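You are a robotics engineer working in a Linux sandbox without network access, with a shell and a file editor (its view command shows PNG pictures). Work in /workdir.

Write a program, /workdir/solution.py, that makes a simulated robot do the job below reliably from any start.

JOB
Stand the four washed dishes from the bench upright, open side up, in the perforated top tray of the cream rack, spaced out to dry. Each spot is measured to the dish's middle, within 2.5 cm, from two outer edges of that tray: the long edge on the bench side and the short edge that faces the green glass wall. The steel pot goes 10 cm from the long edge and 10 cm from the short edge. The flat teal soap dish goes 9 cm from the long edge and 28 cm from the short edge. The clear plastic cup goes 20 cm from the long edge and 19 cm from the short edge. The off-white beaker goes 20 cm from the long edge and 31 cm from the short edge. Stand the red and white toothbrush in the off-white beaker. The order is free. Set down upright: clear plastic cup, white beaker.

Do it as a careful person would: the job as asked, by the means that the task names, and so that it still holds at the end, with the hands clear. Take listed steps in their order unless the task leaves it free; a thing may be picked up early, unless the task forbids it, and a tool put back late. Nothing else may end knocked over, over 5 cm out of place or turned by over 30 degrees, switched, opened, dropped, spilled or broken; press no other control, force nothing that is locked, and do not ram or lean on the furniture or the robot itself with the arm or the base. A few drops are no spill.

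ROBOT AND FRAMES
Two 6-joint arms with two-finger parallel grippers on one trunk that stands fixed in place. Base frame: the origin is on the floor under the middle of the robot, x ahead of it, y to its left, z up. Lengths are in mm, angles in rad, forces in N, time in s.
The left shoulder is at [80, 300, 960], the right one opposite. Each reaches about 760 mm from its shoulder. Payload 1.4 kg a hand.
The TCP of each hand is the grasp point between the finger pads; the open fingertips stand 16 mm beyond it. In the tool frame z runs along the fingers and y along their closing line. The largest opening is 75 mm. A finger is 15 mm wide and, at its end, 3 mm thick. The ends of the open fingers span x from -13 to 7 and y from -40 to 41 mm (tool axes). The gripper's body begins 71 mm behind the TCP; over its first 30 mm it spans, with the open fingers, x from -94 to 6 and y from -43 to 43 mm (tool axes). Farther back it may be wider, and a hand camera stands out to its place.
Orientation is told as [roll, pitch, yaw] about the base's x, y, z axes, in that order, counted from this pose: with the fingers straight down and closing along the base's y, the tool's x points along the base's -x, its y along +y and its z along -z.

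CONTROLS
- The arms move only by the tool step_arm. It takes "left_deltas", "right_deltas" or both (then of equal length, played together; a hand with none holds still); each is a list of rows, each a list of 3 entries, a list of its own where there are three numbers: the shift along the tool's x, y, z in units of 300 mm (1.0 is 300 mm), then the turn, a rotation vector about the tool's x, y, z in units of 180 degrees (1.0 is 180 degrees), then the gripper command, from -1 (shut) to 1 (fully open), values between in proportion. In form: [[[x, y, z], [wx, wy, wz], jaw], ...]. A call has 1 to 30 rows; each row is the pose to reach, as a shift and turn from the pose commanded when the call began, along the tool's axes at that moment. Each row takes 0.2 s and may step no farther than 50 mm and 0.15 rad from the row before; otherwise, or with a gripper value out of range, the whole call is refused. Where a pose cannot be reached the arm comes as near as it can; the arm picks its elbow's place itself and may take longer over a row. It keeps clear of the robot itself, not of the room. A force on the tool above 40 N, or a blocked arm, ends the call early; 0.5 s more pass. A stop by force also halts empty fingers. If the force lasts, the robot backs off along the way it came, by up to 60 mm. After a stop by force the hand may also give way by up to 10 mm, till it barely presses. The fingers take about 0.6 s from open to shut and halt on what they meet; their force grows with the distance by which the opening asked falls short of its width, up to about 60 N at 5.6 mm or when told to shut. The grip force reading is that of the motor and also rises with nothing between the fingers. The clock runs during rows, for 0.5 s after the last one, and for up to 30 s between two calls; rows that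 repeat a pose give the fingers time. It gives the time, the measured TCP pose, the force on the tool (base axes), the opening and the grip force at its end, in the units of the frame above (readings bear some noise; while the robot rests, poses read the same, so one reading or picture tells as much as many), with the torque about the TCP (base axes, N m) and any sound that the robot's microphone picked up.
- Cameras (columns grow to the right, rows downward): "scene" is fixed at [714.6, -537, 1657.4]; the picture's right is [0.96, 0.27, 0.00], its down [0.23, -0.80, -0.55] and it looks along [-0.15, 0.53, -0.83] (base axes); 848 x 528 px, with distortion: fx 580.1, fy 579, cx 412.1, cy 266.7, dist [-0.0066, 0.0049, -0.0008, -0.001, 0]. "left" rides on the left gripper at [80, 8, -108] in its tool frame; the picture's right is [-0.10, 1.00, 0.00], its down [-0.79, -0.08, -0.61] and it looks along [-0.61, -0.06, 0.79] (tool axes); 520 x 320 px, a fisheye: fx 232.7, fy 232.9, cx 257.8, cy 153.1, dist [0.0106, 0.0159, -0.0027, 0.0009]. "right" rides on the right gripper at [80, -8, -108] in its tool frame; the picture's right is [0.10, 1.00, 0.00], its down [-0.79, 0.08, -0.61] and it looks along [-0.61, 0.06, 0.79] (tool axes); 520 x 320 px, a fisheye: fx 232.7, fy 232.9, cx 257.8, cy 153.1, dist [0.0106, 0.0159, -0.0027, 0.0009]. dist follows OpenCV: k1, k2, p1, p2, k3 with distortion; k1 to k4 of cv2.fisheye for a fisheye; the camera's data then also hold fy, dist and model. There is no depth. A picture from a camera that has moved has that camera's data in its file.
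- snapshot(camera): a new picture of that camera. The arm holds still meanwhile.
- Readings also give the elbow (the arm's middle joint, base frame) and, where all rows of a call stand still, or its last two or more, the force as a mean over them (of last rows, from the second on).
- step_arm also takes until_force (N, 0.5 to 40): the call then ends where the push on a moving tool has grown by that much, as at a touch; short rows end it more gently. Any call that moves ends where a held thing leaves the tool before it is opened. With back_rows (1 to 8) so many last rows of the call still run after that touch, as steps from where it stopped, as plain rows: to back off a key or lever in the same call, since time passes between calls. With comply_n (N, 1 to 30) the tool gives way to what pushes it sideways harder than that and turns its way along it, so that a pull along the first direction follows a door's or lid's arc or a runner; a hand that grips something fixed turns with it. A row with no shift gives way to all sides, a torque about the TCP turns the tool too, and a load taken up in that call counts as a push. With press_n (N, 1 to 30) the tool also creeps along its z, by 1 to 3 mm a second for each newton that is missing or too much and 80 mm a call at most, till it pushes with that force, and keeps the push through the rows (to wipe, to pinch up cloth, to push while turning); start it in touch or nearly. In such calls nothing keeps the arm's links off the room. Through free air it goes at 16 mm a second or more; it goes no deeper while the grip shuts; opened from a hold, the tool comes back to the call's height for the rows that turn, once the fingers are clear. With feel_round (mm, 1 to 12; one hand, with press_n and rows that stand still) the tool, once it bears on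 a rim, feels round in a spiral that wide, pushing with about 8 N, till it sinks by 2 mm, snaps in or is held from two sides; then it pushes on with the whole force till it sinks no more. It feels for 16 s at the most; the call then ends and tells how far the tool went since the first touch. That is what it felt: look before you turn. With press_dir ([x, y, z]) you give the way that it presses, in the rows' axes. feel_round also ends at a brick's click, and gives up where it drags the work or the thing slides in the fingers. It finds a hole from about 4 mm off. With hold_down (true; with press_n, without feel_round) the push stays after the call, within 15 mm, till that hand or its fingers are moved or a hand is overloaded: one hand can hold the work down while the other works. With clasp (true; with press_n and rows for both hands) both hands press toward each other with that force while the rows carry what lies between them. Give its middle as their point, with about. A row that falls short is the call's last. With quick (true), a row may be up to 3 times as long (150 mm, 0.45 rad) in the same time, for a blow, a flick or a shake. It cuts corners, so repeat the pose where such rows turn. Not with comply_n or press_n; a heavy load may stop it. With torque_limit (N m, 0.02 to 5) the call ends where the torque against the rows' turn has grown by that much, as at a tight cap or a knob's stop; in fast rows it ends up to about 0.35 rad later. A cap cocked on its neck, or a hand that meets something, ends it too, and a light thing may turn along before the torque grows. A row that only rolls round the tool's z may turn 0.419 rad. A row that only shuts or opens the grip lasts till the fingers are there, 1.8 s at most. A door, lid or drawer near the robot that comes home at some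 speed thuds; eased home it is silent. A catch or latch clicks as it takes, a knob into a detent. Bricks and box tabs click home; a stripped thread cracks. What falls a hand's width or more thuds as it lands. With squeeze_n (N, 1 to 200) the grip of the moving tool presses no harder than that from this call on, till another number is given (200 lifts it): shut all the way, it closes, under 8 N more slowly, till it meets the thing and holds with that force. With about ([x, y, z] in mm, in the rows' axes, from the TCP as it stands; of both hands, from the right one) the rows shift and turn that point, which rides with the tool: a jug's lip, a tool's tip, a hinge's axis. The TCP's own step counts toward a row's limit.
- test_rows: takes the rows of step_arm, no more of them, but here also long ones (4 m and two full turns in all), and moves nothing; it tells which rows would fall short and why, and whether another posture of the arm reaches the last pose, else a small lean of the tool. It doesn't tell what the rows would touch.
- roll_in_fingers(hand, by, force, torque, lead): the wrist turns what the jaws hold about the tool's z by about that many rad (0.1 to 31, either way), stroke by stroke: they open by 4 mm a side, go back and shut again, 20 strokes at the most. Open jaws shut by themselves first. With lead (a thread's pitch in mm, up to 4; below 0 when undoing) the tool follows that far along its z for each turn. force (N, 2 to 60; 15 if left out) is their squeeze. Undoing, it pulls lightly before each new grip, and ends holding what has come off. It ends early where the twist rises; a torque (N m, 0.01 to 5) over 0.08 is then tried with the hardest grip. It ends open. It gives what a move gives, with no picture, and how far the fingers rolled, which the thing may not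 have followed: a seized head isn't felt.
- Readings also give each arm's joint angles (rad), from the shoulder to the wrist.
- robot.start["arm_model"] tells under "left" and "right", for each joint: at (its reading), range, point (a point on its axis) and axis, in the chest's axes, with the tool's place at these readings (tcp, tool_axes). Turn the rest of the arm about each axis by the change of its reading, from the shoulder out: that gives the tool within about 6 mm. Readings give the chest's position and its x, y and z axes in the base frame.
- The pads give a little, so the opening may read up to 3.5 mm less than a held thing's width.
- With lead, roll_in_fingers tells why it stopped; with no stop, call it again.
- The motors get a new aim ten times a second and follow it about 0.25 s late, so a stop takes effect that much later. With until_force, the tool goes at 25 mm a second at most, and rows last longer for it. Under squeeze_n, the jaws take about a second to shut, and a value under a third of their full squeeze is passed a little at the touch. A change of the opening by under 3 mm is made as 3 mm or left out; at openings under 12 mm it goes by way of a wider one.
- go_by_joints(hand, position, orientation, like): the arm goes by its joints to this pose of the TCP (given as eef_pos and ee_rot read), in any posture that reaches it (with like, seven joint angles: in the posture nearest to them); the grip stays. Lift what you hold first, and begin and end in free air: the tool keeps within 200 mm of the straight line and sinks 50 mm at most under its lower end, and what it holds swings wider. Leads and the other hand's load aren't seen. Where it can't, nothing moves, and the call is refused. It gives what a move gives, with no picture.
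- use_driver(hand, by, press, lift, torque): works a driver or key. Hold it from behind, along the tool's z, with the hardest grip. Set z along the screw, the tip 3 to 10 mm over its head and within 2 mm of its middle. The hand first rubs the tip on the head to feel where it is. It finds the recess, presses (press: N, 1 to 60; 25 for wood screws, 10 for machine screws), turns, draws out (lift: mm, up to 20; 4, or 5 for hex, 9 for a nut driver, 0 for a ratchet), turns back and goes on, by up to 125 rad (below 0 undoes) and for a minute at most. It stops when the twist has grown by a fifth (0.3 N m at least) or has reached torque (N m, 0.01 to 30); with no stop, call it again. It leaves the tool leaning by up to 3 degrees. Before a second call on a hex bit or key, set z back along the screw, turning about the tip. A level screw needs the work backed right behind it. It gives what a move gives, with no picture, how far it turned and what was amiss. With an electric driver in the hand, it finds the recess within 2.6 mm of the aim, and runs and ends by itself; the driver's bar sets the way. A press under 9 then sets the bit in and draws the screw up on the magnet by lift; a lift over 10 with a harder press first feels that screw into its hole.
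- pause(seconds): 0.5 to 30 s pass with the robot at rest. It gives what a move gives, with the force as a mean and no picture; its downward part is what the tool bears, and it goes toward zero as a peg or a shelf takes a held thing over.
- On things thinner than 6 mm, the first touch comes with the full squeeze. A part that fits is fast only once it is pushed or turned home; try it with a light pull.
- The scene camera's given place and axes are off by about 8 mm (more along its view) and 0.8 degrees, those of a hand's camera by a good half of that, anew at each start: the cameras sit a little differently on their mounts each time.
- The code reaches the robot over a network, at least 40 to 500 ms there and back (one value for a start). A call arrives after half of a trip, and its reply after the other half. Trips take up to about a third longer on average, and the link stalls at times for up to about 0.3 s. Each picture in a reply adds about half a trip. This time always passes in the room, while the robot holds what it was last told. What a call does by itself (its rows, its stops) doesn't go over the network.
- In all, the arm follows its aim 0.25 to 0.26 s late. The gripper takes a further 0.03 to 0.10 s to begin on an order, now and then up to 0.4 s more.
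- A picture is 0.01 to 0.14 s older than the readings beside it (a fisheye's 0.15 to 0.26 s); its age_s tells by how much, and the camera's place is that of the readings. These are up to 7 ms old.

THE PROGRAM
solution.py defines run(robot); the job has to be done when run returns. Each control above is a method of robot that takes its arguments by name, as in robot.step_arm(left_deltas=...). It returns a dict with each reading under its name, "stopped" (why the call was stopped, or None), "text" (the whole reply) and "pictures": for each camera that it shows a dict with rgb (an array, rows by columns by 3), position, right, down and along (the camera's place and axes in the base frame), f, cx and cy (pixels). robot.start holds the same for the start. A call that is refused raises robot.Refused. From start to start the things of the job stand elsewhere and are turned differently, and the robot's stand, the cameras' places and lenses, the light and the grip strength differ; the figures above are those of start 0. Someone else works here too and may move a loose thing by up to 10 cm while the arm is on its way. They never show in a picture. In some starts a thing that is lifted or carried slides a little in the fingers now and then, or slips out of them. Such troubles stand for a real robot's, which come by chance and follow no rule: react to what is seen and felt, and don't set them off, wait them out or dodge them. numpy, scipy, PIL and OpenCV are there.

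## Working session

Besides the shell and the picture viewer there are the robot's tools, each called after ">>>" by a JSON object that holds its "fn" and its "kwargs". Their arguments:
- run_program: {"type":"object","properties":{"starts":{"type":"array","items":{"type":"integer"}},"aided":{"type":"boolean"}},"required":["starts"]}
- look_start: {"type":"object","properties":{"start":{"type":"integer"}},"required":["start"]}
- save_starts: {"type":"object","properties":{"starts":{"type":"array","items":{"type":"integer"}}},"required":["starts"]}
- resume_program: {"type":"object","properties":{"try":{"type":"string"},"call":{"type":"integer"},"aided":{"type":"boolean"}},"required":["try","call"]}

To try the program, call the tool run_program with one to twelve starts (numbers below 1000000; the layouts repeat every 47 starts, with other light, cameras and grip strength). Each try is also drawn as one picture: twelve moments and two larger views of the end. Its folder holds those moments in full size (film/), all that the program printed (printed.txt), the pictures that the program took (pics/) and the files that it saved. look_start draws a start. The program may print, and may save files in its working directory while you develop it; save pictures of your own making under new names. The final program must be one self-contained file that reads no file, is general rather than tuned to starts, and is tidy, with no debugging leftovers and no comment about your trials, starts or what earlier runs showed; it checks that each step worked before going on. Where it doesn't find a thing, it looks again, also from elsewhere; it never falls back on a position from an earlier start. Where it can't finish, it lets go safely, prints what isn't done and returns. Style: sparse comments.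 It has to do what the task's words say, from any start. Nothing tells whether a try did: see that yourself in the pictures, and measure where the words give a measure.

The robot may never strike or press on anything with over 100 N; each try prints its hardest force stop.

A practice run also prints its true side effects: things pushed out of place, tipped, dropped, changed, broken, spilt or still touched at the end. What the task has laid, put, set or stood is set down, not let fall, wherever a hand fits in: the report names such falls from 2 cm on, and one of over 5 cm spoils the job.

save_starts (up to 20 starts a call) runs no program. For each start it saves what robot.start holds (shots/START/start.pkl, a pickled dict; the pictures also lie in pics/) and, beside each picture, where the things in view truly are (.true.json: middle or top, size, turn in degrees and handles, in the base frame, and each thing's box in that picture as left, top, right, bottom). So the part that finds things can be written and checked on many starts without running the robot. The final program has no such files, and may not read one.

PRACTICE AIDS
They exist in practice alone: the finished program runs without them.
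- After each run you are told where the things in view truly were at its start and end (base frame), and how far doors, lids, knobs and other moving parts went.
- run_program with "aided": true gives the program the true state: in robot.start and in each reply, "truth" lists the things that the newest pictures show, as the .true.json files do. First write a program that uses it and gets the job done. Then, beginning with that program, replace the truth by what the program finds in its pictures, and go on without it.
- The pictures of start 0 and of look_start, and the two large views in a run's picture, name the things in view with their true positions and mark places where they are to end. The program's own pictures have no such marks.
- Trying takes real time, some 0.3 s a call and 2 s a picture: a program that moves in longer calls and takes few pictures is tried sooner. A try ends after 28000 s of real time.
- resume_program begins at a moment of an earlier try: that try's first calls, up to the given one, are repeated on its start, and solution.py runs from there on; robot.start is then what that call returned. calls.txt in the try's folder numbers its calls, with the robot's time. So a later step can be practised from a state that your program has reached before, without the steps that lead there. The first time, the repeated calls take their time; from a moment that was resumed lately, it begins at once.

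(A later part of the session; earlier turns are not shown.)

```bash
cd /workdir && cat src/f_room.py src/g_grasps.py src/h_calibration.py
```

```text
# ---------------------------------------------------------------- keeping clear

def box_distance(points, low, high):
    outside = np.maximum(low - points, points - high)
    return norm(np.maximum(outside, 0)) + np.minimum(outside.max(-1), 0)


def clearance(balls, tray, things, sink=0.0):
    """The least room round each set of balls. Sink lowers bench and tray for fingertips and for what they hold."""
    room = np.full(balls.shape[:-1], 60.0)
    near = balls[..., Z] - balls[..., 3] < max([900] + [pose[Z, 3] + 2 * thing.size for thing, pose in things.items()]) + 60
    points, radius = balls[near][:, :3], balls[near][:, 3]
    local = apply(inverse(tray), points) + [0, 0, TRAY_Z]
    across, height = abs(local[:, :2]), local[:, Z]
    edge = (across - TRAY_HALF).max(1)
    fence = np.minimum(abs(edge) - 5, norm(across - (TRAY_HALF - 16)) - 15)
    floors = np.minimum(np.hypot(np.maximum(BENCH_EDGE - local[:, X], 0), np.maximum(height - BENCH_Z, 0))
                        + np.minimum(height - BENCH_Z, 0), np.maximum(edge, height - TRAY_Z))
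    distances = [floors + sink * (radius < 10),
                 np.hypot(np.maximum(fence, 0), np.maximum(height - RIM_Z, 0)) + np.minimum(np.maximum(fence, height - RIM_Z), 0),
                 box_distance(points, [-60, -425, 0], [178, 425, 872])]
    distances += [thing.distance(apply(inverse(pose), points)) for thing, pose in things.items()]
    room[near] = np.min(distances, 0) - radius
    return room.min(-1)


def route(arm, goal, tray, things):
    """A path in joint space that keeps clear. The load stays low and level, with room to slide in the fingers."""
    load, share = arm.load, np.linspace(0, 1, 25)
    margin = 22 if load and load[0].size < OPEN / 2 else 30
    line = arm.aim + share[:, None] * (goal - arm.aim)
    arcs = np.sin(np.pi * share[:, None] * [1, 2, 3])
    scale = np.array([0.5, 0.7, 0.8, 1.2, 1, 1]) / np.array([[1], [2], [3]])

    def room(q):
        balls = arm_balls(arm.side, q, max(arm.gap, arm.opening))
        if load:
            balls = np.concatenate([balls, placed(shift(0, 0, -15) @ forward(arm.side, q) @ load[1], load[0].balls)], -2)
        return clearance(balls, tray, things)

    ends = room(line[[0, -1]])
    wanted = np.minimum(margin, np.minimum(ends[0] + 120 * share, ends[1] + 120 * (1 - share)))
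    limit = min(0, arm.margin(line[[0, -1]]).min())

    def cost(bends):
        q = line + arcs @ (bends * scale)
        total = (np.maximum(wanted - room(q), 0) ** 2).sum(1) / 40 + 30 * (bends ** 2).sum((1, 2))
        if load:
            carried = forward(arm.side, q) @ load[1]
            total += carried[..., Z, 3].mean(1) / 10 + 30 * (1 - carried[..., Z, Z]).mean(1) * (load[0] is not BRUSH)
        return total + 500 * np.maximum(limit - arm.margin(q), 0).sum(1)

    random = np.random.default_rng(0)
    best = np.zeros((1, 3, 6))
    if load or (room(line) < wanted - 1e-6).any():
        for step in range(14):
            a, b, c = best[random.integers(len(best), size=(3, 50))]
            trials = np.vstack([best, a + 0.5 * (b - c) + 0.2 * 0.78 ** step * random.normal(size=a.shape)])
            best = trials[np.argsort(cost(trials))[:6]]
    path = line + arcs @ (best[0] * scale)
    if (room(path) < np.minimum(wanted - 12, 6)).any() or arm.margin(path).min() < limit - 0.03:
        raise Setback(f"there is no clear way for the {arm.name} arm")
    return path[1:]


# ---------------------------------------------------------------- choosing a grasp

BACK_OFF, LIFT, HOVER = 55.0, 32.0, 46.0

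# Ways to take a thing. In its frame: the tool on arrival, and once the shutting fingers have lined the thing up.
# A grasp that is not firm only serves to bring the thing to where a firm one can take it.
Grasps = collections.namedtuple("Grasps", "arrival shut opening width cost firm", defaults=[True])
Plan = collections.namedtuple("Plan", "thing arm arrival held opening width firm")


def leaning(tilt, depth):
    """The tool leaning toward -x, with the lowest corner of its fingertips this far below the origin."""
    return shift(-8 * np.sin(tilt), 0, TIP * np.cos(tilt) + 7 * abs(np.sin(tilt)) - depth) @ turn(Y, -tilt) @ FINGERS_DOWN


def brush_grasps(opening):
    along, tilt, askew, flip = grid([-78, -70, -50, -35, -15, 10], np.radians(np.arange(-50, 51, 2.5)),
                                    np.radians(np.arange(-30, 31, 10)), [0, np.pi]).T
    at = shift(along, 0, 0) @ turn(Z, flip)
    return Grasps(at @ turn(Z, askew) @ leaning(tilt, 0), at @ leaning(tilt, 0), opening, 6,
                  12 * askew ** 2 + abs(along + 35) / 20 + 2 * (along < -70) + (34 - opening) / 3)


def brush_hooks():
    """The shut fingertips on the toothbrush's neck, to pull it by its head. They lean sideways to reach far."""
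    yaw, lean, rise, side = np.radians(grid(np.arange(-40, 41, 10), [30, 38, 46, 54], [0, 9, 18], [-90, 90])).T
    first, last = (shift(-52, 0, BRUSH.height + 4) @ turn(Z, yaw) @ turn(Y, -angle) @ turn(Z, side) @ leaning(0, 0)
                   for angle in (lean, lean - rise))
    return Grasps(first, last, 0, 0, 7 + 6 * yaw ** 2 + lean, False)


def outside_grasps(tub, shortfalls, firm, steepest=75):
    yaw, tilt, depth, short = grid(np.radians(np.arange(0, 360, 10)), np.radians(np.arange(-steepest, steepest + 1, 5)),
                                   [31, 22, 13], shortfalls).T
    poses = backed_off(shift(0, 0, tub.height - depth) @ turn(Z, yaw) @ turn(Y, -tilt) @ FINGERS_DOWN, short)
    return Grasps(poses, poses, OPEN, 2 * tub.radius(tub.height - 10),
                  tilt ** 2 + (31 - depth) ** 2 / 110 + short ** 2 / 30, firm)


def rim_grasps(tub):
    index, tilt, askew, flip = grid(np.arange(36), np.radians(np.arange(-60, 61, 10)),
                                    np.radians(np.arange(0, 51, 10) if tub.height < tub.size else [0]), [0, np.pi]).T
    depth = min(tub.height - 6, 0.42 * tub.size)
    points, outward = (part[index.astype(int)] for part in
                       tub.ring(36, tub.radius(tub.height - depth / 2) - tub.lip / 2, tub.height - depth / 2))
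    wall = shift(points) @ turn(Z, np.arctan2(outward[:, Y], outward[:, X]) - np.pi / 2) @ turn(X, -tub.flare)
    hand = turn(Z, flip) @ leaning(tilt, depth / 2)
    corner = (not tub.is_round) * abs(outward[:, X] * outward[:, Y])
    lever = norm(points[:, :2]) / 40 + abs(np.cross(points, outward)[:, Z]) / 10
    return Grasps(wall @ turn(X, -askew) @ hand, wall @ hand, 20 + depth, tub.lip,
                  1.5 * tilt ** 2 + 10 * askew + 12 * corner + lever + 3 * (tub.size < OPEN / 2))


def grasps(thing, pose):
    if thing is BRUSH:
        return [brush_grasps(34), brush_grasps(20), brush_hooks()]
    if thing.size > OPEN / 2:
        return [rim_grasps(thing)]
    loose = outside_grasps(thing, [16, 20, 24], False) if upright(pose) else outside_grasps(thing, [1], False, 135)
    return [outside_grasps(thing, [1, 6, 12], True), rim_grasps(thing), loose]


def goal_pose(thing, tray):
    return tray @ shift(TRAY_HALF[X] - thing.spot[0], thing.spot[1] - TRAY_HALF[Y], 0)


def destinations(thing, tray, things):
    """Poses in which the thing may be let go, the poses just before them, and their costs."""
    yaws = np.radians(np.arange(0, 360, 10))
    if thing is not BRUSH:
        poses = goal_pose(thing, tray) @ turn(Z, yaws)
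        return poses, shift(0, 0, HOVER) @ poses, 0 * yaws
    yaw, lean, spin = grid(yaws[::3], np.radians([7, 16]), yaws[::2]).T
    poses = brush_in(things[BEAKER], yaw, lean, spin)
    tips = apply(poses, np.array([[87, 0, BRUSH.axis_z]]))[:, 0]
    return poses, shift(origin(things[BEAKER]) + [0, 0, BEAKER.height + 34] - tips) @ poses, 6 * lean


def stopovers(thing, pose, tool, tray):
    """Destinations for a thing that is to be taken anew: nearer to the hand, or turned if it lies on its side."""
    if upright(pose):
        way, distances = tool[:3, Z] * [-1, -1, 0], np.array([65, 50, 35, 20])
        poses, costs = shift(np.outer(distances, way / (norm(way) + 0.01))) @ pose, 17 - distances / 5
    else:
        x, y, yaw = grid([245, 270, 295], np.arange(-150, 301, 30), np.radians([-130, -110, 110, 130])).T
        lying = turn(Z, -np.arctan2(pose[Y, Z], pose[X, Z])) @ shift(-apply(pose, thing.anchor[None])[0]) @ pose
        poses = tray @ shift(x, y, 0) @ turn(Z, yaw) @ lying
        poses[:, Z, 3] = BENCH_Z + thing.foot
        costs = 8 + norm(origin(poses) - origin(pose)) / 60
    on_bench = origin(inverse(tray) @ poses)[:, X] > BENCH_EDGE + 35
    return poses, shift(0, 0, LIFT) @ poses, np.where(on_bench | over_tray(pose, tray), costs, np.inf)


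def hand_cost(arm, tools, gap, tray, things, extra=None):
    """For each row of tool poses: a cost that grows as joints near their limits and the hand nears things."""
    q = solve_joints(arm.side, tools)
    margin = arm.margin(q).min(1)
    cost = np.where(margin > 0.02, np.maximum(0.25 - margin, 0) * 12, np.inf)
    for part in np.array_split(np.flatnonzero(margin > 0.02), 1 + len(q) // 400):
        room = clearance(arm_balls(arm.side, q[part], gap), tray, things, sink=30).min(1, initial=60)
        if extra:
            room = np.minimum(room, extra(part))
        cost[part] += np.where(room > 3, np.maximum(22 - room, 0) ** 2 / 40, np.inf)
    return cost


def backed_off(tool, distance):
    return tool @ shift(0, 0, -np.asarray(distance, float))


def retreat(thing):
    """How far the hand backs off after letting go: the toothbrush needs room to settle in the beaker."""
    return 2 * BACK_OFF if thing is BRUSH else BACK_OFF


def pick_costs(arm, thing, pose, arrival, opening, tray, others):
    tools = backed_off((pose @ arrival)[:, None], [0, 15, 35, BACK_OFF])

    def round_thing(part):
        balls = placed(inverse(pose) @ tools[part], hand_balls(arm.side, opening))
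        return 3 * (thing.distance(balls[..., :3], hollow=True) - balls[..., 3]).min((1, 2))

    return hand_cost(arm, tools, opening, tray, others, round_thing)


def best_place(plan, held, tray, things):
    """The cheapest destination for a thing that sits in the hand like this: its cost and its two poses."""
    thing, grip = plan.thing, inverse(held)
    others = beside = bystanders(things, thing)
    ends, overs, costs = (destinations(thing, tray, others) if plan.firm
                          else stopovers(thing, things[thing], things[thing] @ grip, tray))
    final = ends @ grip
    tools = np.stack([final, overs @ grip, backed_off(final, 25), backed_off(final, retreat(thing))], 1)
    if thing is BRUSH and plan.firm:
        costs = costs + 2.5 + 9 * (ends[:, :2, X] * final[:, :2, Z]).sum(1)
        beside = {other: pose for other, pose in others.items() if other is not BEAKER}

    def round_load(part):
        return 10 + clearance(placed(ends[part], thing.balls), tray, beside, sink=40)

    costs = costs + hand_cost(plan.arm, tools, plan.opening, tray, others, round_load)
    return costs.min(), ends[costs.argmin()], overs[costs.argmin()]


def stands(brush):
    return brush is not None and brush[Z, X] < -0.7


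def bystanders(things, thing):
    """What stays where it is while this thing is carried."""
    riders = (BEAKER, BRUSH) if thing is BEAKER and stands(things.get(BRUSH)) else (thing,)
    return {other: pose for other, pose in things.items() if other not in riders}


def choose_grasp(arms, thing, tray, things, failed):
    """The cheapest plan for taking the thing to its place, or None. Grasps like the failed ones cost more."""
    others = {other: pose for other, pose in things.items() if other is not thing}
    best, bound = None, np.inf
    for ways, arm in itertools.product(grasps(thing, things[thing]), arms):
        costs = ways.cost + pick_costs(arm, thing, things[thing], ways.arrival, ways.opening, tray, others)
        for plan in failed:
            if plan.thing is thing and plan.arm is arm:
                costs = costs + 4 * (norm(untwist(plan.held @ ways.shut) / np.repeat([12, 0.3], 3)) < 1)
        for i in np.argsort(costs)[:60]:
            if costs[i] >= bound:
                break
            plan = Plan(thing, arm, ways.arrival[i], inverse(ways.shut[i]), ways.opening, ways.width, ways.firm)
            cost = costs[i] + best_place(plan, plan.held, tray, things)[0]
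            if cost < bound:
                best, bound = plan, cost
    return best


# ---------------------------------------------------------------- calibration

ERROR_SPREAD = np.r_[[0.035] * 6, [0.001] * 3, 3, 3, 6, [0.007] * 3]
USUAL_ERRORS = np.r_[[0] * 6, [0.001] * 3, [0] * 6]


def viewpoints(arm, target, tray, things):
    """Postures from which the hand's camera sees the target well, each as unlike the earlier ones as can be."""
    q = np.random.default_rng(1).uniform([-1.2, -0.7, 0.7, 0, -1, -1.7], [1.2, 1, 2.6, 1.35, 1, 1.7], (60000, 6))
    camera = forward(arm.side, q) @ arm.mount
    middle = origin(inverse(camera) @ target)
    reach = norm(middle)
    q = q[(middle @ [0, -0.3, 0.954] > 0.95 * reach) & (reach < 350) & (camera[:, Z, 3] - TRAY_Z > 0.66 * reach)]
    q = q[clearance(arm_balls(arm.side, q, OPEN), tray, things) > 35]
    apart = -norm(q - q.sum(0) / max(len(q), 1))
    for count in range(len(q)):
        chosen = q[apart.argmax()]
        yield chosen
        distance = norm((q - chosen) * [2, 2, 2, 1, 1, 0.6])
        apart = np.minimum(apart, distance) if count else distance


def adjust(arms, tray, sights):
    """Fit the arms' errors and the tray's pose to the cameras' poses over the tray; gives that pose."""
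    spread = np.r_[15, 15, 0.02, ERROR_SPREAD, ERROR_SPREAD]
    usual = np.r_[0, 0, 0, USUAL_ERRORS, USUAL_ERRORS]

    def moved(values):
        return tray @ shift(values[0], values[1], 0) @ turn(Z, values[2])

    def misfit(values):
        parts = [(values - usual) / spread]
        for arm, errors in zip(arms, values[3:].reshape(2, -1)):
            mount = arm.given_mount @ twist(errors[9:])
            parts.append((apply(inverse(mount), PADS) - arm.pads_in_view).ravel() / 0.6)
            if sights[arm]:
                q, seen = map(np.array, zip(*sights[arm]))
                camera = forward(arm.side, q + joint_errors(arm.side, q, errors)) @ mount
                parts.append((untwist(inverse(moved(values) @ seen) @ camera) / np.repeat([1.3, 0.0045], 3)).ravel())
        return np.concatenate(parts)

    values = least_squares(misfit, np.r_[0, 0, 0, arms[0].errors, arms[1].errors], loss="soft_l1", f_scale=2,
                           x_scale=spread, ftol=1e-4).x
    arms[0].errors, arms[1].errors = values[3:].reshape(2, -1)
    return moved(values)
```

```bash
cd /workdir && cat src/i_job.py
```

```text
# ---------------------------------------------------------------- the job

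FOUND = 0.25
CLEAR_FIT = {DISH: 0.46, CUP: 0.31, BEAKER: 0.33, BRUSH: 0.15, POT: 0.33}
ROUNDS = 22
BRUSH_SWEEP = Tub("the room that the toothbrush may lean into", 165, 68, 0, 0, None, None, None)


class Job:
    def __init__(self, robot):
        self.robot = robot
        self.arms = [Arm(robot, "left", 1), Arm(robot, "right", -1)]
        self.scene = self.first_scene = self.without_arms(View(robot.start["pictures"]["scene"]))
        self.tray = None
        self.things, self.missing, self.lost = {}, list(THINGS), set()
        self.doubts, self.failed, self.alarms = [], [], collections.Counter()
        self.strict = True

    def without_arms(self, view):
        for arm in self.arms:
            view.hide(arm_balls(arm.side, arm.joints, arm.gap, upper_arm=True), 8)
        return view

    def look(self):
        view = View(self.robot.snapshot(camera="scene")["pictures"]["scene"]).at(self.scene.pose)
        return self.without_arms(view)

    def obstacles(self):
        things = {**self.things, **(UNSEEN if set(self.missing) - self.lost else {})}
        if stands(things.get(BRUSH)):
            things[BRUSH_SWEEP] = things[BEAKER]
        return things

    def park(self, arm):
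        """Draw the arm aside, to where it hides least of the tray and the bench."""
        area = apply(self.tray, grid(np.arange(-130, 480, 20), np.arange(-300, 440, 20), [0, 50]))
        postures = np.array([(arm.side * swing, *rest, 0, 0) for swing in (0.6, 0.9, 1.2)
                             for rest in ((-0.1, 1.75, 1.1), (-0.5, 2.15, 0.9))])
        blank = copy.copy(self.scene)

        def hidden(q):
            blank.clear = np.ones_like(self.scene.clear)
            return (~blank.hide(arm_balls(arm.side, q, OPEN, upper_arm=True), 8).sees(area)).sum() + 20 * abs(q[0])

        goal = min(postures, key=hidden)
        if abs(goal - arm.aim).max() > 0.1:
            try:
                path = route(arm, goal, self.tray, self.obstacles())
            except Setback:
                path = [arm.aim - [0, 0.35, 0, 0, 0, 0], goal]
            arm.follow(path)

    def views(self, arm, target, count):
        for q in itertools.islice(viewpoints(arm, target, self.tray, self.obstacles()), count):
            with contextlib.suppress(Setback):
                arm.follow(route(arm, q, self.tray, self.obstacles()))
                yield arm.look()

    def calibrate(self):
        self.tray = find_tray(self.scene)
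        for arm in self.arms:
            arm.follow([arm.aim - [0, 0.35, 0, 0, 0, 0]])
        for swing in (0.6, 1.2):
            if self.tray is None:
                for arm in self.arms:
                    arm.follow([np.r_[arm.side * swing, arm.aim[1:]]])
                self.scene = self.look()
                self.tray = find_tray(self.scene)
        if self.tray is None:
            raise Setback("the rack's tray is nowhere to be seen")
        for arm in self.arms:
            self.park(arm)
        rough, sights = self.tray, {arm: [] for arm in self.arms}
        for arm in self.arms:
            for view in self.views(arm, self.tray, 14):
                found = register(view, self.tray)
                if found:
                    sights[arm].append((view.joints, found[0]))
                    self.tray = adjust(self.arms, rough, sights)
                if len(sights[arm]) == 7:
                    break
            self.park(arm)
        view = self.look()
        found = register(view, rough) or register(self.scene, rough)
        if not found or min(map(len, sights.values())) < 3:
            raise Setback("the cameras cannot make out the tray's holes")
        self.scene = self.first_scene = view.at(self.tray @ found[0])

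    def doubted(self, thing, pose):
        """How often the hand's camera has failed to find the thing at this place."""
        return sum(other is thing and norm(origin(pose) - origin(place)) < 12 for other, place in self.doubts)

    def locate(self, view, thing, stayed):
        """The likeliest pose of the thing in this picture, or None. Stayed: merit and pose where it last was."""
        def credit(merit, pose):
            return merit - 0.07 * self.doubted(thing, pose)

        results = sightings(view, thing, self.tray, tipped=thing in self.things and credit(*stayed) < FOUND + 0.1)
        merit, pose = max(results + [stayed], key=lambda result: credit(*result))
        return pose if merit > FOUND else None

    def find(self, view):
        """Look for the missing things in this picture, first for those that seem to be where they last were."""
        stayed = {thing: (0, self.tray) for thing in self.missing}
        for thing in set(self.missing) & set(self.things):
            last = self.things[thing]
            tint = ground_tint(view, thing, self.tray, over_tray(last, self.tray))
            if thing is BRUSH and stands(last):
                merit, pose = standing_brush(view, tint, self.things[BEAKER])
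            else:
                merit, pose = rate(view, thing, tint, settled(thing, last, self.tray))
            stayed[thing] = 1.25 * merit, pose
        for thing in sorted(self.missing, key=lambda thing: (stayed[thing][0] < FOUND + 0.1, thing is CUP, thing is BRUSH)):
            rest = copy.copy(view)
            for other in set(THINGS) - {BRUSH, *self.missing}:
                rest.hide_thing(other, self.things[other])
            pose = self.locate(rest, thing, stayed[thing])
            if pose is not None:
                self.things[thing] = pose
                self.missing.remove(thing)

    def survey(self):
        """Find all things with the scene camera, and those that it misses with the hands' cameras."""
        view = self.look()
        view.compare(self.first_scene)
        if unchanged(self.scene, view, apply(self.tray, on_floor(HOLES))) < 0.3:
            moved = find_tray(view)
            self.tray = self.tray if moved is None else moved
        self.scene, self.missing = view, list(THINGS)
        self.find(view)
        places = [self.things[thing] for thing in self.missing if thing in self.things]
        for place in places + list(self.tray @ shift([0, 300, 300, 300], [0, 50, -200, 300], 0)):
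            arm = self.arms[int(place[Y, 3] < 0)]
            if set(self.missing) - self.lost:
                for view in self.views(arm, place, 1):
                    self.find(view)
                self.park(arm)
        self.lost = set(self.missing)

    def watch(self, arm, scene):
        """Make sure in this scene picture that the things are still where they were."""
        things = self.things
        if arm.load:
            scene.hide_thing(arm.load[0], arm.tool @ arm.load[1])
            things = bystanders(things, arm.load[0])
        for thing, pose in things.items():
            watched = thing not in self.missing and self.alarms[thing] < 3
            if watched and unchanged(self.scene, scene, apply(pose, thing.balls[:, :3])) < 0.4:
                self.alarms[thing] += 1
                self.missing.append(thing)
                raise Moved(f"the {thing.name} has been moved")

    def facing(self, view, thing, pose):
        return view.facing(apply(pose, thing.anchor[None])[0], self.tray, bystanders(self.things, thing))

    def travel(self, arm, tool):
        path = route(arm, solve_joints(arm.side, tool), self.tray, bystanders(self.things, arm.load and arm.load[0]))
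        arm.follow(path[:18], 22 if arm.load else 36)
        arm.follow(path[18:], 20 if arm.load else 30)

    def approach(self, plan):
        """Bring the open fingers round the thing, taking its pose anew on the way in."""
        arm, thing = plan.arm, plan.thing
        arm.opening = plan.opening
        self.travel(arm, backed_off(self.things[thing] @ plan.arrival, BACK_OFF))
        for distance in (30, 12):
            pose, view = self.things[thing], arm.look()
            self.watch(arm, self.look())
            views, spread = [self.facing(view, thing, pose)], on_ground(thing, pose, 3.5, 3.5)
            found = fit(views, thing, pose, spread)
            if not upright(pose):
                other = fit(views, thing, end_for_end(thing, pose, self.tray), spread)
                if other.quality > found.quality + 0.04:
                    self.things[thing] = other.pose
                    raise Moved(f"the {thing.name} lies the other way round")
            if found.seen > 12 and found.quality < CLEAR_FIT[thing] * 0.75 ** self.doubted(thing, pose):
                self.doubts.append((thing, pose))
                raise Moved(f"the {thing.name} is not where it seemed to be")
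            self.things[thing] = found.pose
            tool = found.pose @ plan.arrival
            arm.glide(backed_off(tool, distance))
        if thing is BRUSH:
            arm.touch_down(tool, 7 if plan.firm else 14)
        else:
            arm.settle()
            arm.glide(tool, 5)
            arm.settle(3)

    def lift(self, plan):
        arm, thing = plan.arm, plan.thing
        arm.grip(0, squeeze_n=thing.squeeze)
        if not max(plan.width - 6, 0.5) < arm.gap < plan.width + 12:
            raise Setback(f"the fingers missed the {thing.name}")
        arm.load = thing, plan.held
        arm.stay()
        arm.glide(shift(0, 0, LIFT) @ backed_off(arm.tool, 10), 6, correct=False)
        arm.settle(8)
        self.see_load(arm)

    def see_load(self, arm):
        """Take the load's pose in the hand anew from the pictures."""
        thing, held = arm.load
        hand, scene = arm.look(), self.look()
        tool = hand.tool
        views = [self.facing(view, thing, tool @ held) for view in (hand, scene)]
        spread = np.array([4, 1, 3, 0.02, 0.08, 0.02] if thing is BRUSH else [4, 1.5, 4, 0.06, 0.08, 0.06])
        near, far = (fit(views, thing, tool @ held, scale * spread, pivot=tool) for scale in (1, 2.5))
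        found = far if far.evidence > near.evidence + 2 else near
        if found.quality > 0.22:
            now = inverse(tool) @ found.pose
            arm.load = thing, now @ turn(Z, -heading(inverse(held) @ now) * thing.is_round)
        elif self.strict:
            raise Setback(f"the {thing.name} does not sit in the hand as it should")
        self.watch(arm, scene)

    def destination(self, plan):
        """Where to let go of the load, and the pose just before that."""
        cost, end, over = best_place(plan, plan.arm.load[1], self.tray, self.things)
        if not np.isfinite(cost):
            raise Setback(f"the {plan.thing.name} cannot be set down the way it sits in the hand")
        return end, over

    def drag(self, plan):
        """Draw the thing nearer under the fingertips."""
        arm, thing = plan.arm, plan.thing
        sink = arm.tool[Z, 3] - 7 - (self.things[thing] @ plan.arrival)[Z, 3]
        self.things[thing] = best_place(plan, plan.held, self.tray, self.things)[1]
        arm.glide(shift(0, 0, -7) @ arm.tool, 4, correct=False)
        arm.glide(shift(0, 0, sink) @ self.things[thing] @ inverse(plan.held), 6, correct=False)
        arm.stay()
        arm.glide(shift(0, 0, LIFT) @ arm.tool)

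    def set_down(self, plan, end, over):
        arm, thing = plan.arm, plan.thing
        self.travel(arm, over @ inverse(arm.load[1]))
        self.see_load(arm)
        grip = inverse(arm.load[1])
        arm.glide(over @ grip)
        if thing is BRUSH and stands(end):
            arm.settle()
            arm.glide(shift(0, 0, 40) @ end @ grip, 10)
        arm.touch_down(end @ grip, 10.5)
        self.things[thing], arm.load = end, None
        arm.grip(plan.opening, rows=4)
        arm.glide(backed_off(arm.tool, 25))
        arm.glide(backed_off(forward(arm.side, arm.aim), retreat(thing) - 25), 16)

    def withdraw(self, plan):
        """After a setback: put back what the hand still holds, let go and rise clear."""
        arm, thing = plan.arm, plan.thing
        for attempts_left in (2, 1, 0):
            if arm.load:
                with contextlib.suppress(Setback):
                    arm.follow([arm.aim - [0, 0.05, 0, 0, 0, 0]], 10)
                    self.see_load(arm)
                    end = self.things[thing] if attempts_left else settled(thing, arm.tool @ arm.load[1], self.tray)
                    self.set_down(plan, end, shift(0, 0, LIFT) @ end)
        arm.load = None
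        arm.grip(plan.opening, rows=4)
        arm.stay()
        arm.follow([arm.aim - [0, 0.04, 0, 0, 0, 0]], 10)
        arm.follow([arm.aim + [0, -0.22, 0.12, 0, 0, 0]], 20)

    def fetch(self, plan):
        self.strict = self.failures(plan.thing) < 3
        try:
            self.approach(plan)
            if plan.opening:
                self.lift(plan)
                self.set_down(plan, *self.destination(plan))
            else:
                self.drag(plan)
            if not plan.firm:
                self.failed.append(plan)
        except Setback as setback:
            print(setback)
            if not isinstance(setback, Moved):
                self.failed.append(plan)
            self.strict = False
            self.withdraw(plan)

    def failures(self, thing):
        return sum(plan.thing is thing for plan in self.failed)

    def in_place(self, thing, tolerance=18):
        if thing in self.missing:
            return False
        pose = self.things[thing]
        if thing is BRUSH:
            return stands(pose) and BEAKER not in self.missing and upright(self.things[BEAKER])
        return upright(pose) and norm(origin(pose) - origin(goal_pose(thing, self.tray))) < tolerance

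    def next_plan(self):
        for thing in THINGS:
            ready = thing is not BRUSH or self.in_place(BEAKER, 22)
            if ready and thing not in self.missing and not self.in_place(thing) and self.failures(thing) < 7:
                plan = choose_grasp(self.arms, thing, self.tray, self.things, self.failed)
                if plan:
                    return plan
        return None

    def work(self):
        self.calibrate()
        for rounds_left in range(ROUNDS, -1, -1):
            try:
                for arm in self.arms:
                    self.park(arm)
                self.survey()
                plan = rounds_left and self.next_plan()
                if not plan:
                    return
                self.fetch(plan)
            except Setback as setback:
                print(setback)


def run(robot):
    job = Job(robot)
    try:
        job.work()
    except Setback as setback:
        print(setback)
    undone = [thing.name for thing in THINGS if not job.in_place(thing, 23)]
    print("Not in place: " + ", ".join(undone) if undone else "Everything is in place.")
```

```bash
cd /workdir && cat x_far.py dbg.py logs.py && cat runs/024_start2360/dbg.txt | head -60
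```

```text
def _work(job):
    job.calibrate()
    out = {'left': [], 'right': []}
    for arm in job.arms:
        rnd = np.random.default_rng(2)
        q = rnd.uniform([-1.3, 0.1, 0.42, -0.2, -1.1, -1.8], [1.3, 1.3, 1.0, 1.4, 1.1, 1.8], (300000, 6))
        q[:, 2] = 0.44
        lines = []
        good = np.ones(len(q), bool)
        for d in (0, 0.25, 0.6):
            p = q + d * np.array([0, -0.5, 1, -0.5, 0, 0])
            camera = forward(arm.side, arm.true_joints(p)) @ arm.mount
            middle = origin(inverse(camera) @ job.tray); reach = norm(middle)
            good &= (middle @ [0, -0.3, 0.954] > 0.9 * reach) & (reach < 400) & (camera[:, Z, 3] - TRAY_Z > 0.6 * reach)
        q = q[good]
        q = q[clearance(arm_balls(arm.side, arm.true_joints(q), OPEN), job.tray, job.obstacles()) > 40]
        say('candidates', len(q))
        apart = norm(q - q.mean(0))
        for count in range(4):
            chosen = q[apart.argmax()]
            dist = norm((q - chosen) * [2, 2, 2, 1, 1, 0.6]); apart = np.minimum(apart, dist) if count else dist
            for d in (0.8, 0.6, 0.45, 0.3, 0.18, 0.08, 0):
                p = arm.true_joints(chosen + d * np.array([0, -0.5, 1, -0.5, 0, 0]))
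                with contextlib.suppress(Setback):
                    arm.follow(route(arm, p, job.tray, job.obstacles()))
                    view = arm.look()
                    found = register(view, job.tray)
                    say(arm.name, np.degrees(view.joints), found and (found[1], origin(view.pose) - origin(job.tray @ found[0])))
        job.park(arm)
Job.work = _work


# ================= DEBUG
import pickle, time, traceback
np.set_printoptions(precision=1, suppress=True, linewidth=200)
LOG = []
SEEN = {}; STATE = {}
class Spy:
    def __init__(s, r): s.r = r; s.start = r.start; s.Refused = r.Refused; s.n = 0; s.pics = 0; s.note(r.start)
    def note(s, out):
        for t in out.get('truth') or []: SEEN[t['name'].split()[-1]] = t
    def __getattr__(s, k):
        def f(**kw):
            out = getattr(s.r, k)(**kw); s.n += 1; s.note(out)
            LOG.append((s.n, k, kw, {a: b for a, b in out.items() if a != 'arm_model'}))
            if k == 'snapshot' and 'JOB' in globals(): STATE[s.n] = {KEYS[t]: p for t, p in JOB.things.items() if t in KEYS}
            if out.get('stopped'): print('STOPPED', out['stopped'])
            extra = [l for l in out['text'].split('\n') if l and not l.startswith(('time_s', 'left', 'right', 'chest'))]
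            if extra and k != 'snapshot': say('TEXT', extra[:3])
            return out
        return f
def wrap(owner, name, after):
    get = (lambda: globals()[name]) if owner is None else (lambda: getattr(owner, name))
    inner = get()
    def f(*a, **k):
        t = time.time(); r = inner(*a, **k); after(r, time.time() - t, *a, **k); return r
    if owner is None: globals()[name] = f
    else: setattr(owner, name, f)
def d6(p): e = untwist(p); return np.r_[e[:3], np.degrees(e[3:])]
def miss(arm): return arm.miss
KEYS = {POT: 'pot', DISH: 'dish', CUP: 'cup', BEAKER: 'beaker', BRUSH: 'toothbrush'}
def versus(thing, pose):
    t = SEEN.get(KEYS[thing]); tr = SEEN.get('tray')
    if not t or not tr: return ''
    true = shift(tr['top']) @ turn(Z, np.radians(tr['yaw'] + 90))
    mid = [0, 3, 5.] if thing is BRUSH else [0, 0, thing.height / 2]
    return f"err {apply(inverse(JOB.tray) @ pose, np.array([mid]))[0] - apply(inverse(true), np.array([t['centre']], float))[0]} tilt {t['tilt']}/{np.degrees(np.arccos(min(1, abs(pose[2, 0 if thing is BRUSH else 2])))):.0f}"
OUT = open('dbg.txt', 'w'); _print = print
def print(*a):
    _print(f'#{SPY.n}', *a); say(*a)
def say(*a): _print(f'#{SPY.n}', *a, file=OUT, flush=True)
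VERBOSE = globals().get('VERBOSE', 1)
def _send(r, t, arm, aims, *a, **k):
    if VERBOSE > 1: say('   send', len(aims), 'miss', miss(arm), 'F', arm.reading[arm.name + '_wrist_force'], 'gap', arm.gap)
wrap(Arm, 'send', _send)
wrap(Arm, 'touch_down', lambda r, t, arm, tool, b: say('down', origin(arm.tool) - origin(tool)))
wrap(Arm, 'grip', lambda r, t, arm, o, *a, **k: say('grip', o, 'gap', arm.gap, 'F', arm.reading[arm.name + '_finger_force'], 'miss', miss(arm)))
def _fit(r, t, views, thing, pose, spread, tint=None, **k):
    if thing in KEYS and views[0].fisheye and tint is None:
        say('fit', len(views), thing.name, f'q {r[1]:.2f} seen {r[2]:.0f} ev {r[3]:.1f}', 'moved', d6(inverse(pose) @ r[0]), versus(thing, r[0]))
        FITS.append((SPY.n - 1, KEYS[thing], [v.pose for v in views], pose, tuple(r), views[0].tool))
FITS = []
wrap(None, 'fit', _fit)
wrap(None, 'choose_grasp', lambda r, t, arms, thing, tray, things, failed: say('PLAN', thing.name, r and (r.arm.name, f'firm {r.firm} open {r.opening} place {best_place(r, r.held, tray, things)[0]:.1f} tilt {np.degrees(np.arccos(-(things[thing] @ r.arrival)[2, 2])):.0f} askew {norm(d6(r.held @ r.arrival)[3:]):.0f}', origin(r.arrival).round().tolist())))
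wrap(Job, 'calibrate', lambda r, t, job: say('CAL', f'{t:.0f}s', origin(job.tray), np.degrees(heading(job.tray)).round(1), SEEN.get('tray'), [(np.degrees(a.errors[:6]), a.errors[6:9] * 1000, a.errors[9:12]) for a in job.arms]))
wrap(Job, 'survey', lambda r, t, job, *a, **k: say('SURVEY', [(KEYS[th], origin(inverse(job.tray) @ p).round().tolist(), versus(th, p)) for th, p in job.things.items() if th in KEYS]))
def _unch(r, t, a, b, pts):
    if r < 0.7: say('unchanged', round(r, 2), origin(inverse(JOB.tray) @ shift(pts.mean(0))).round().tolist())
wrap(None, 'unchanged', _unch)
wrap(Job, 'locate', lambda r, t, job, view, thing, stayed: (r is None or 0 < stayed[0] < .35 or view.fisheye) and say('locate', thing.name, 'hand' if view.fisheye else '', f'stayed {stayed[0]:.2f}', r is not None))
def _init(r, t, job, robot):
    global JOB; JOB = job
wrap(Job, '__init__', _init)
_run = run
def run(robot):
    global SPY
    SPY = Spy(robot); t = time.time()
    try:
        _run(SPY)
    except Exception:
        print(traceback.format_exc())
    print(f'time {time.time() - t:.0f} cpu {time.process_time():.0f}')
    pickle.dump(dict(log=LOG, state=STATE, mounts=[a.given_mount for a in JOB.arms], fits=FITS, tray=JOB.tray, scene=JOB.scene.pose, errors=[a.errors for a in JOB.arms], start=dict(robot.start)), open('log.pkl', 'wb'))
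from t_id import *
from t_dims import KEY
import glob,re
class Log:
    def __init__(s,run):
        s.run=run; s.L=L=pickle.load(open(f'runs/{run}/log.pkl','rb')); s.tray=L['tray']; s.calls={n:(k,kw,r) for n,k,kw,r in L['log']}
        m=re.search(r'CAL \d+s \[([^\]]*)\] (\S+)',open(f'runs/{run}/dbg.txt').read())
        if m:
            t=shift(np.array(m[1].split(),float))@turn(Z,np.radians(float(m[2])))
            if norm(origin(t)-origin(s.tray))>.3: s.tray=t
        s.truths={}; seen={}; s.reads={}; last=L['start']
        for t in L['start'].get('truth') or []: seen[t['name'].split()[-1]]=t
        for n,k,kw,r in L['log']:
            for t in r.get('truth') or []: seen[t['name'].split()[-1]]=t
            if 'left_eef_pos' in r: last=r
            s.truths[n]=dict(seen); s.reads[n]=last
    def rgb(s,n): k,kw,r=s.calls[n]; return r['pictures'][kw['camera']]['rgb']
    def cam(s,n): return s.calls[n][1].get('camera')
    def view(s,n):
        h=s.cam(n); v=View(s.calls[n][2]['pictures'][h]); r=s.reads[n]
        if h=='scene':
            v.pose=s.L['scene']
            for i,(a,side) in enumerate((('left',1),('right',-1))):
                q=solve_joints(side,pose_of(r,a)); v.hide(arm_balls(side,q+joint_errors(side,q,s.L['errors'][i]),r[a+'_finger_gap'],True),8)
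            return v
        i=int(h=='right'); side=1-2*i; e=s.L['errors'][i]; m=s.L['mounts'][i]
        q=solve_joints(side,v.pose@inverse(m)); v.tool=forward(side,q+joint_errors(side,q,e)); v.pose=v.tool@m@twist(e[9:]); v.gap=r[h+'_finger_gap']
        return v.hide(placed(v.tool,hand_balls(side,v.gap,camera=False)),.5)
    def gauge(s,n):
        tr=s.truths[1]['tray']; return s.tray@inverse(shift(tr['top'])@turn(Z,np.radians(tr['yaw']+90)))
    def centre(s,n,k): return apply(s.gauge(n),np.array([s.truths[n][k]['centre']],float))[0]
    def fits(s): return s.L['fits']
def overlay(v,rgb,items,half=None,sc=2,dim=True):
    im=cv2.resize(rgb[...,::-1],None,fx=sc,fy=sc,interpolation=cv2.INTER_CUBIC); pts=[]
    if dim:
        m=cv2.resize(v.clear,None,fx=sc,fy=sc,interpolation=0); im[cv2.morphologyEx(m,cv2.MORPH_GRADIENT,np.ones((2,2),np.uint8))>0]=(255,128,0)
    for (th,p),c in zip(items,[(0,255,0),(255,0,255),(0,255,255),(0,0,255),(255,255,0)]):
        P=v.project(apply(p,th.outline(origin(inverse(p)@v.pose))[0].reshape(-1,3))); pts.append(P)
        for u in P: cv2.circle(im,tuple(((u+.5)*sc-.5).round().astype(int).tolist()),1,c,-1)
    if half: c=np.clip((pts[0].min(0)+pts[0].max(0))/2,half,np.array(rgb.shape[1::-1])-half); return cv2.getRectSubPix(im,(int(2*half[0]*sc),int(2*half[1]*sc)),tuple((c*sc).tolist()))
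    return im
def showfits(specs,cols=3,half=(110,100),sc=2):
    ims=[];lab=[]
    for run,n,*j in specs:
        g=Log(run); f=[f for f in g.fits() if f[0]==n][j[0] if j else 0]; ims.append(overlay(g.view(n),g.rgb(n),[(KEY[f[1]],f[4][0])],half,sc)); lab.append(f'{run[9:]}#{n} q{f[4][1]:.2f}')
    cv2.imwrite('v/a.png',sheet(ims,cols,labels=lab))
#35 CAL 95s [383.6 -68.4 820. ] -3.0 {'name': 'top rack tray', 'top': [390.0, -50.0, 820.0], 'size': [320.0, 210.0], 'yaw': -90.0} [(array([-4.4,  0.5, -1.6, -2.6,  3.4, -0.2]), array([0.3, 1.1, 1. ]), array([-1. ,  3.6, -7.1])), (array([-2.6,  0.4,  0.2,  4.6, -2.1,  0. ]), array([0.5, 1.5, 1.2]), array([ 1.2, -3.5, 10.4]))]
#35 candidates 2
#37 left [-53.   32.7  71.2  57.1  19.8 -29.5] (np.float64(197.4), array([-1.3,  0.8, -0.7]))
#39 left [-52.9  38.5  60.1  62.9  20.  -29.6] (np.float64(170.2), array([-0.8,  1.5, -0.9]))
#41 left [-52.9  42.7  51.5  67.2  20.1 -29.6] (np.float64(145.6), array([-1.1,  1.9, -1.2]))
#43 left [-53.   47.4  42.9  71.1  20.1 -29.7] (np.float64(129.0), array([-1.8,  1.5, -1.9]))
#45 left [-53.1  51.9  33.9  76.2  20.6 -30.4] (np.float64(121.8), array([-2.7,  1.4, -2.1]))
#47 left [-53.1  54.3  29.   78.4  20.6 -30.3] (np.float64(113.2), array([-2.1,  2.6, -1.4]))
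#49 left [-53.2  57.3  23.   81.5  20.5 -30.2] (np.float64(106.4), array([-3.9,  2.1, -1.8]))
#51 left [-61.5  34.9  71.   57.2  30.9 -14. ] (np.float64(171.4), array([-3.1,  1.1, -0.7]))
#53 left [-61.3  39.   60.9  62.   31.  -13.9] (np.float64(151.6), array([-2.4,  2. , -1.8]))
#55 left [-61.6  43.9  52.6  66.2  31.1 -13.9] (np.float64(140.6), array([-3.4,  2. , -1.5]))
#57 left [-61.7  47.8  43.9  70.6  31.1 -14. ] (np.float64(124.6), array([-4. ,  1.6, -1.5]))
#59 left [-61.7  51.1  37.3  73.9  31.1 -14. ] (np.float64(113.0), array([-4.9,  2.1, -1.9]))
#61 left [-61.7  54.2  31.4  76.6  31.1 -14.1] (np.float64(109.6), array([-4.6,  1.8, -1.8]))
#63 left [-61.7  55.   29.8  77.3  31.1 -14. ] (np.float64(107.6), array([-4.6,  1.8, -1.9]))
#65 left [-52.9  33.4  70.9  57.   20.6 -29.5] (np.float64(196.4), array([-0.4,  1.3, -0.5]))
#67 left [-52.9  38.7  59.8  63.   19.7 -29.8] (np.float64(168.6), array([-1.1,  1.3, -1.1]))
#69 left [-53.1  42.8  51.6  67.   20.3 -30.1] (np.float64(147.2), array([-2.5,  1.1, -1. ]))
#71 left [-53.1  47.3  43.   71.2  20.3 -30. ] (np.float64(128.4), array([-2.4,  1.4, -1.5]))
#73 left [-53.1  50.8  35.9  75.   20.4 -30. ] (np.float64(121.8), array([-2.9,  1.8, -2.2]))
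#75 left [-53.1  53.9  29.4  78.6  20.4 -30.1] (np.float64(122.8), array([-2.6,  2. , -1.4]))
#77 left [-53.1  55.7  26.1  80.1  20.4 -30.1] (np.float64(110.0), array([-3. ,  2.3, -1.8]))
#79 left [-53.   34.   69.9  58.2  20.3 -29.9] (np.float64(195.6), array([-1.3,  1.5, -0.9]))
#81 left [-53.1  39.   59.3  62.9  20.1 -29.6] (np.float64(166.2), array([-1.6,  0.9, -1.4]))
#83 left [-53.2  43.4  50.7  67.3  20.2 -29.7] (np.float64(145.6), array([-1.8,  1.4, -1.6]))
#85 left [-53.1  47.6  41.7  72.1  20.2 -29.8] (np.float64(129.8), array([-2. ,  1.5, -1.7]))
#87 left [-53.1  51.7  33.9  76.   20.3 -30.3] (np.float64(122.0), array([-1.8,  1.8, -1.9]))
#89 left [-53.   53.   31.1  77.2  20.3 -30.1] (np.float64(110.0), array([-1.4,  2.5, -1.3]))
#91 left [-53.   55.2  27.   79.2  20.3 -30.2] (np.float64(106.4), array([-2.5,  2.4, -2. ]))
#92 candidates 0
#92 Traceback (most recent call last):
  File "solution.py", line 1530, in run
    _run(SPY)
    ~~~~^^^^^
  File "solution.py", line 1457, in run
    job.work()
    ~~~~~~~~^^
  File "solution.py", line 1556, in _work
    chosen = q[apart.argmax()]
               ~~~~~~~~~~~~^^
ValueError: attempt to get argmax of an empty sequence

#92 time 174 cpu 12
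```

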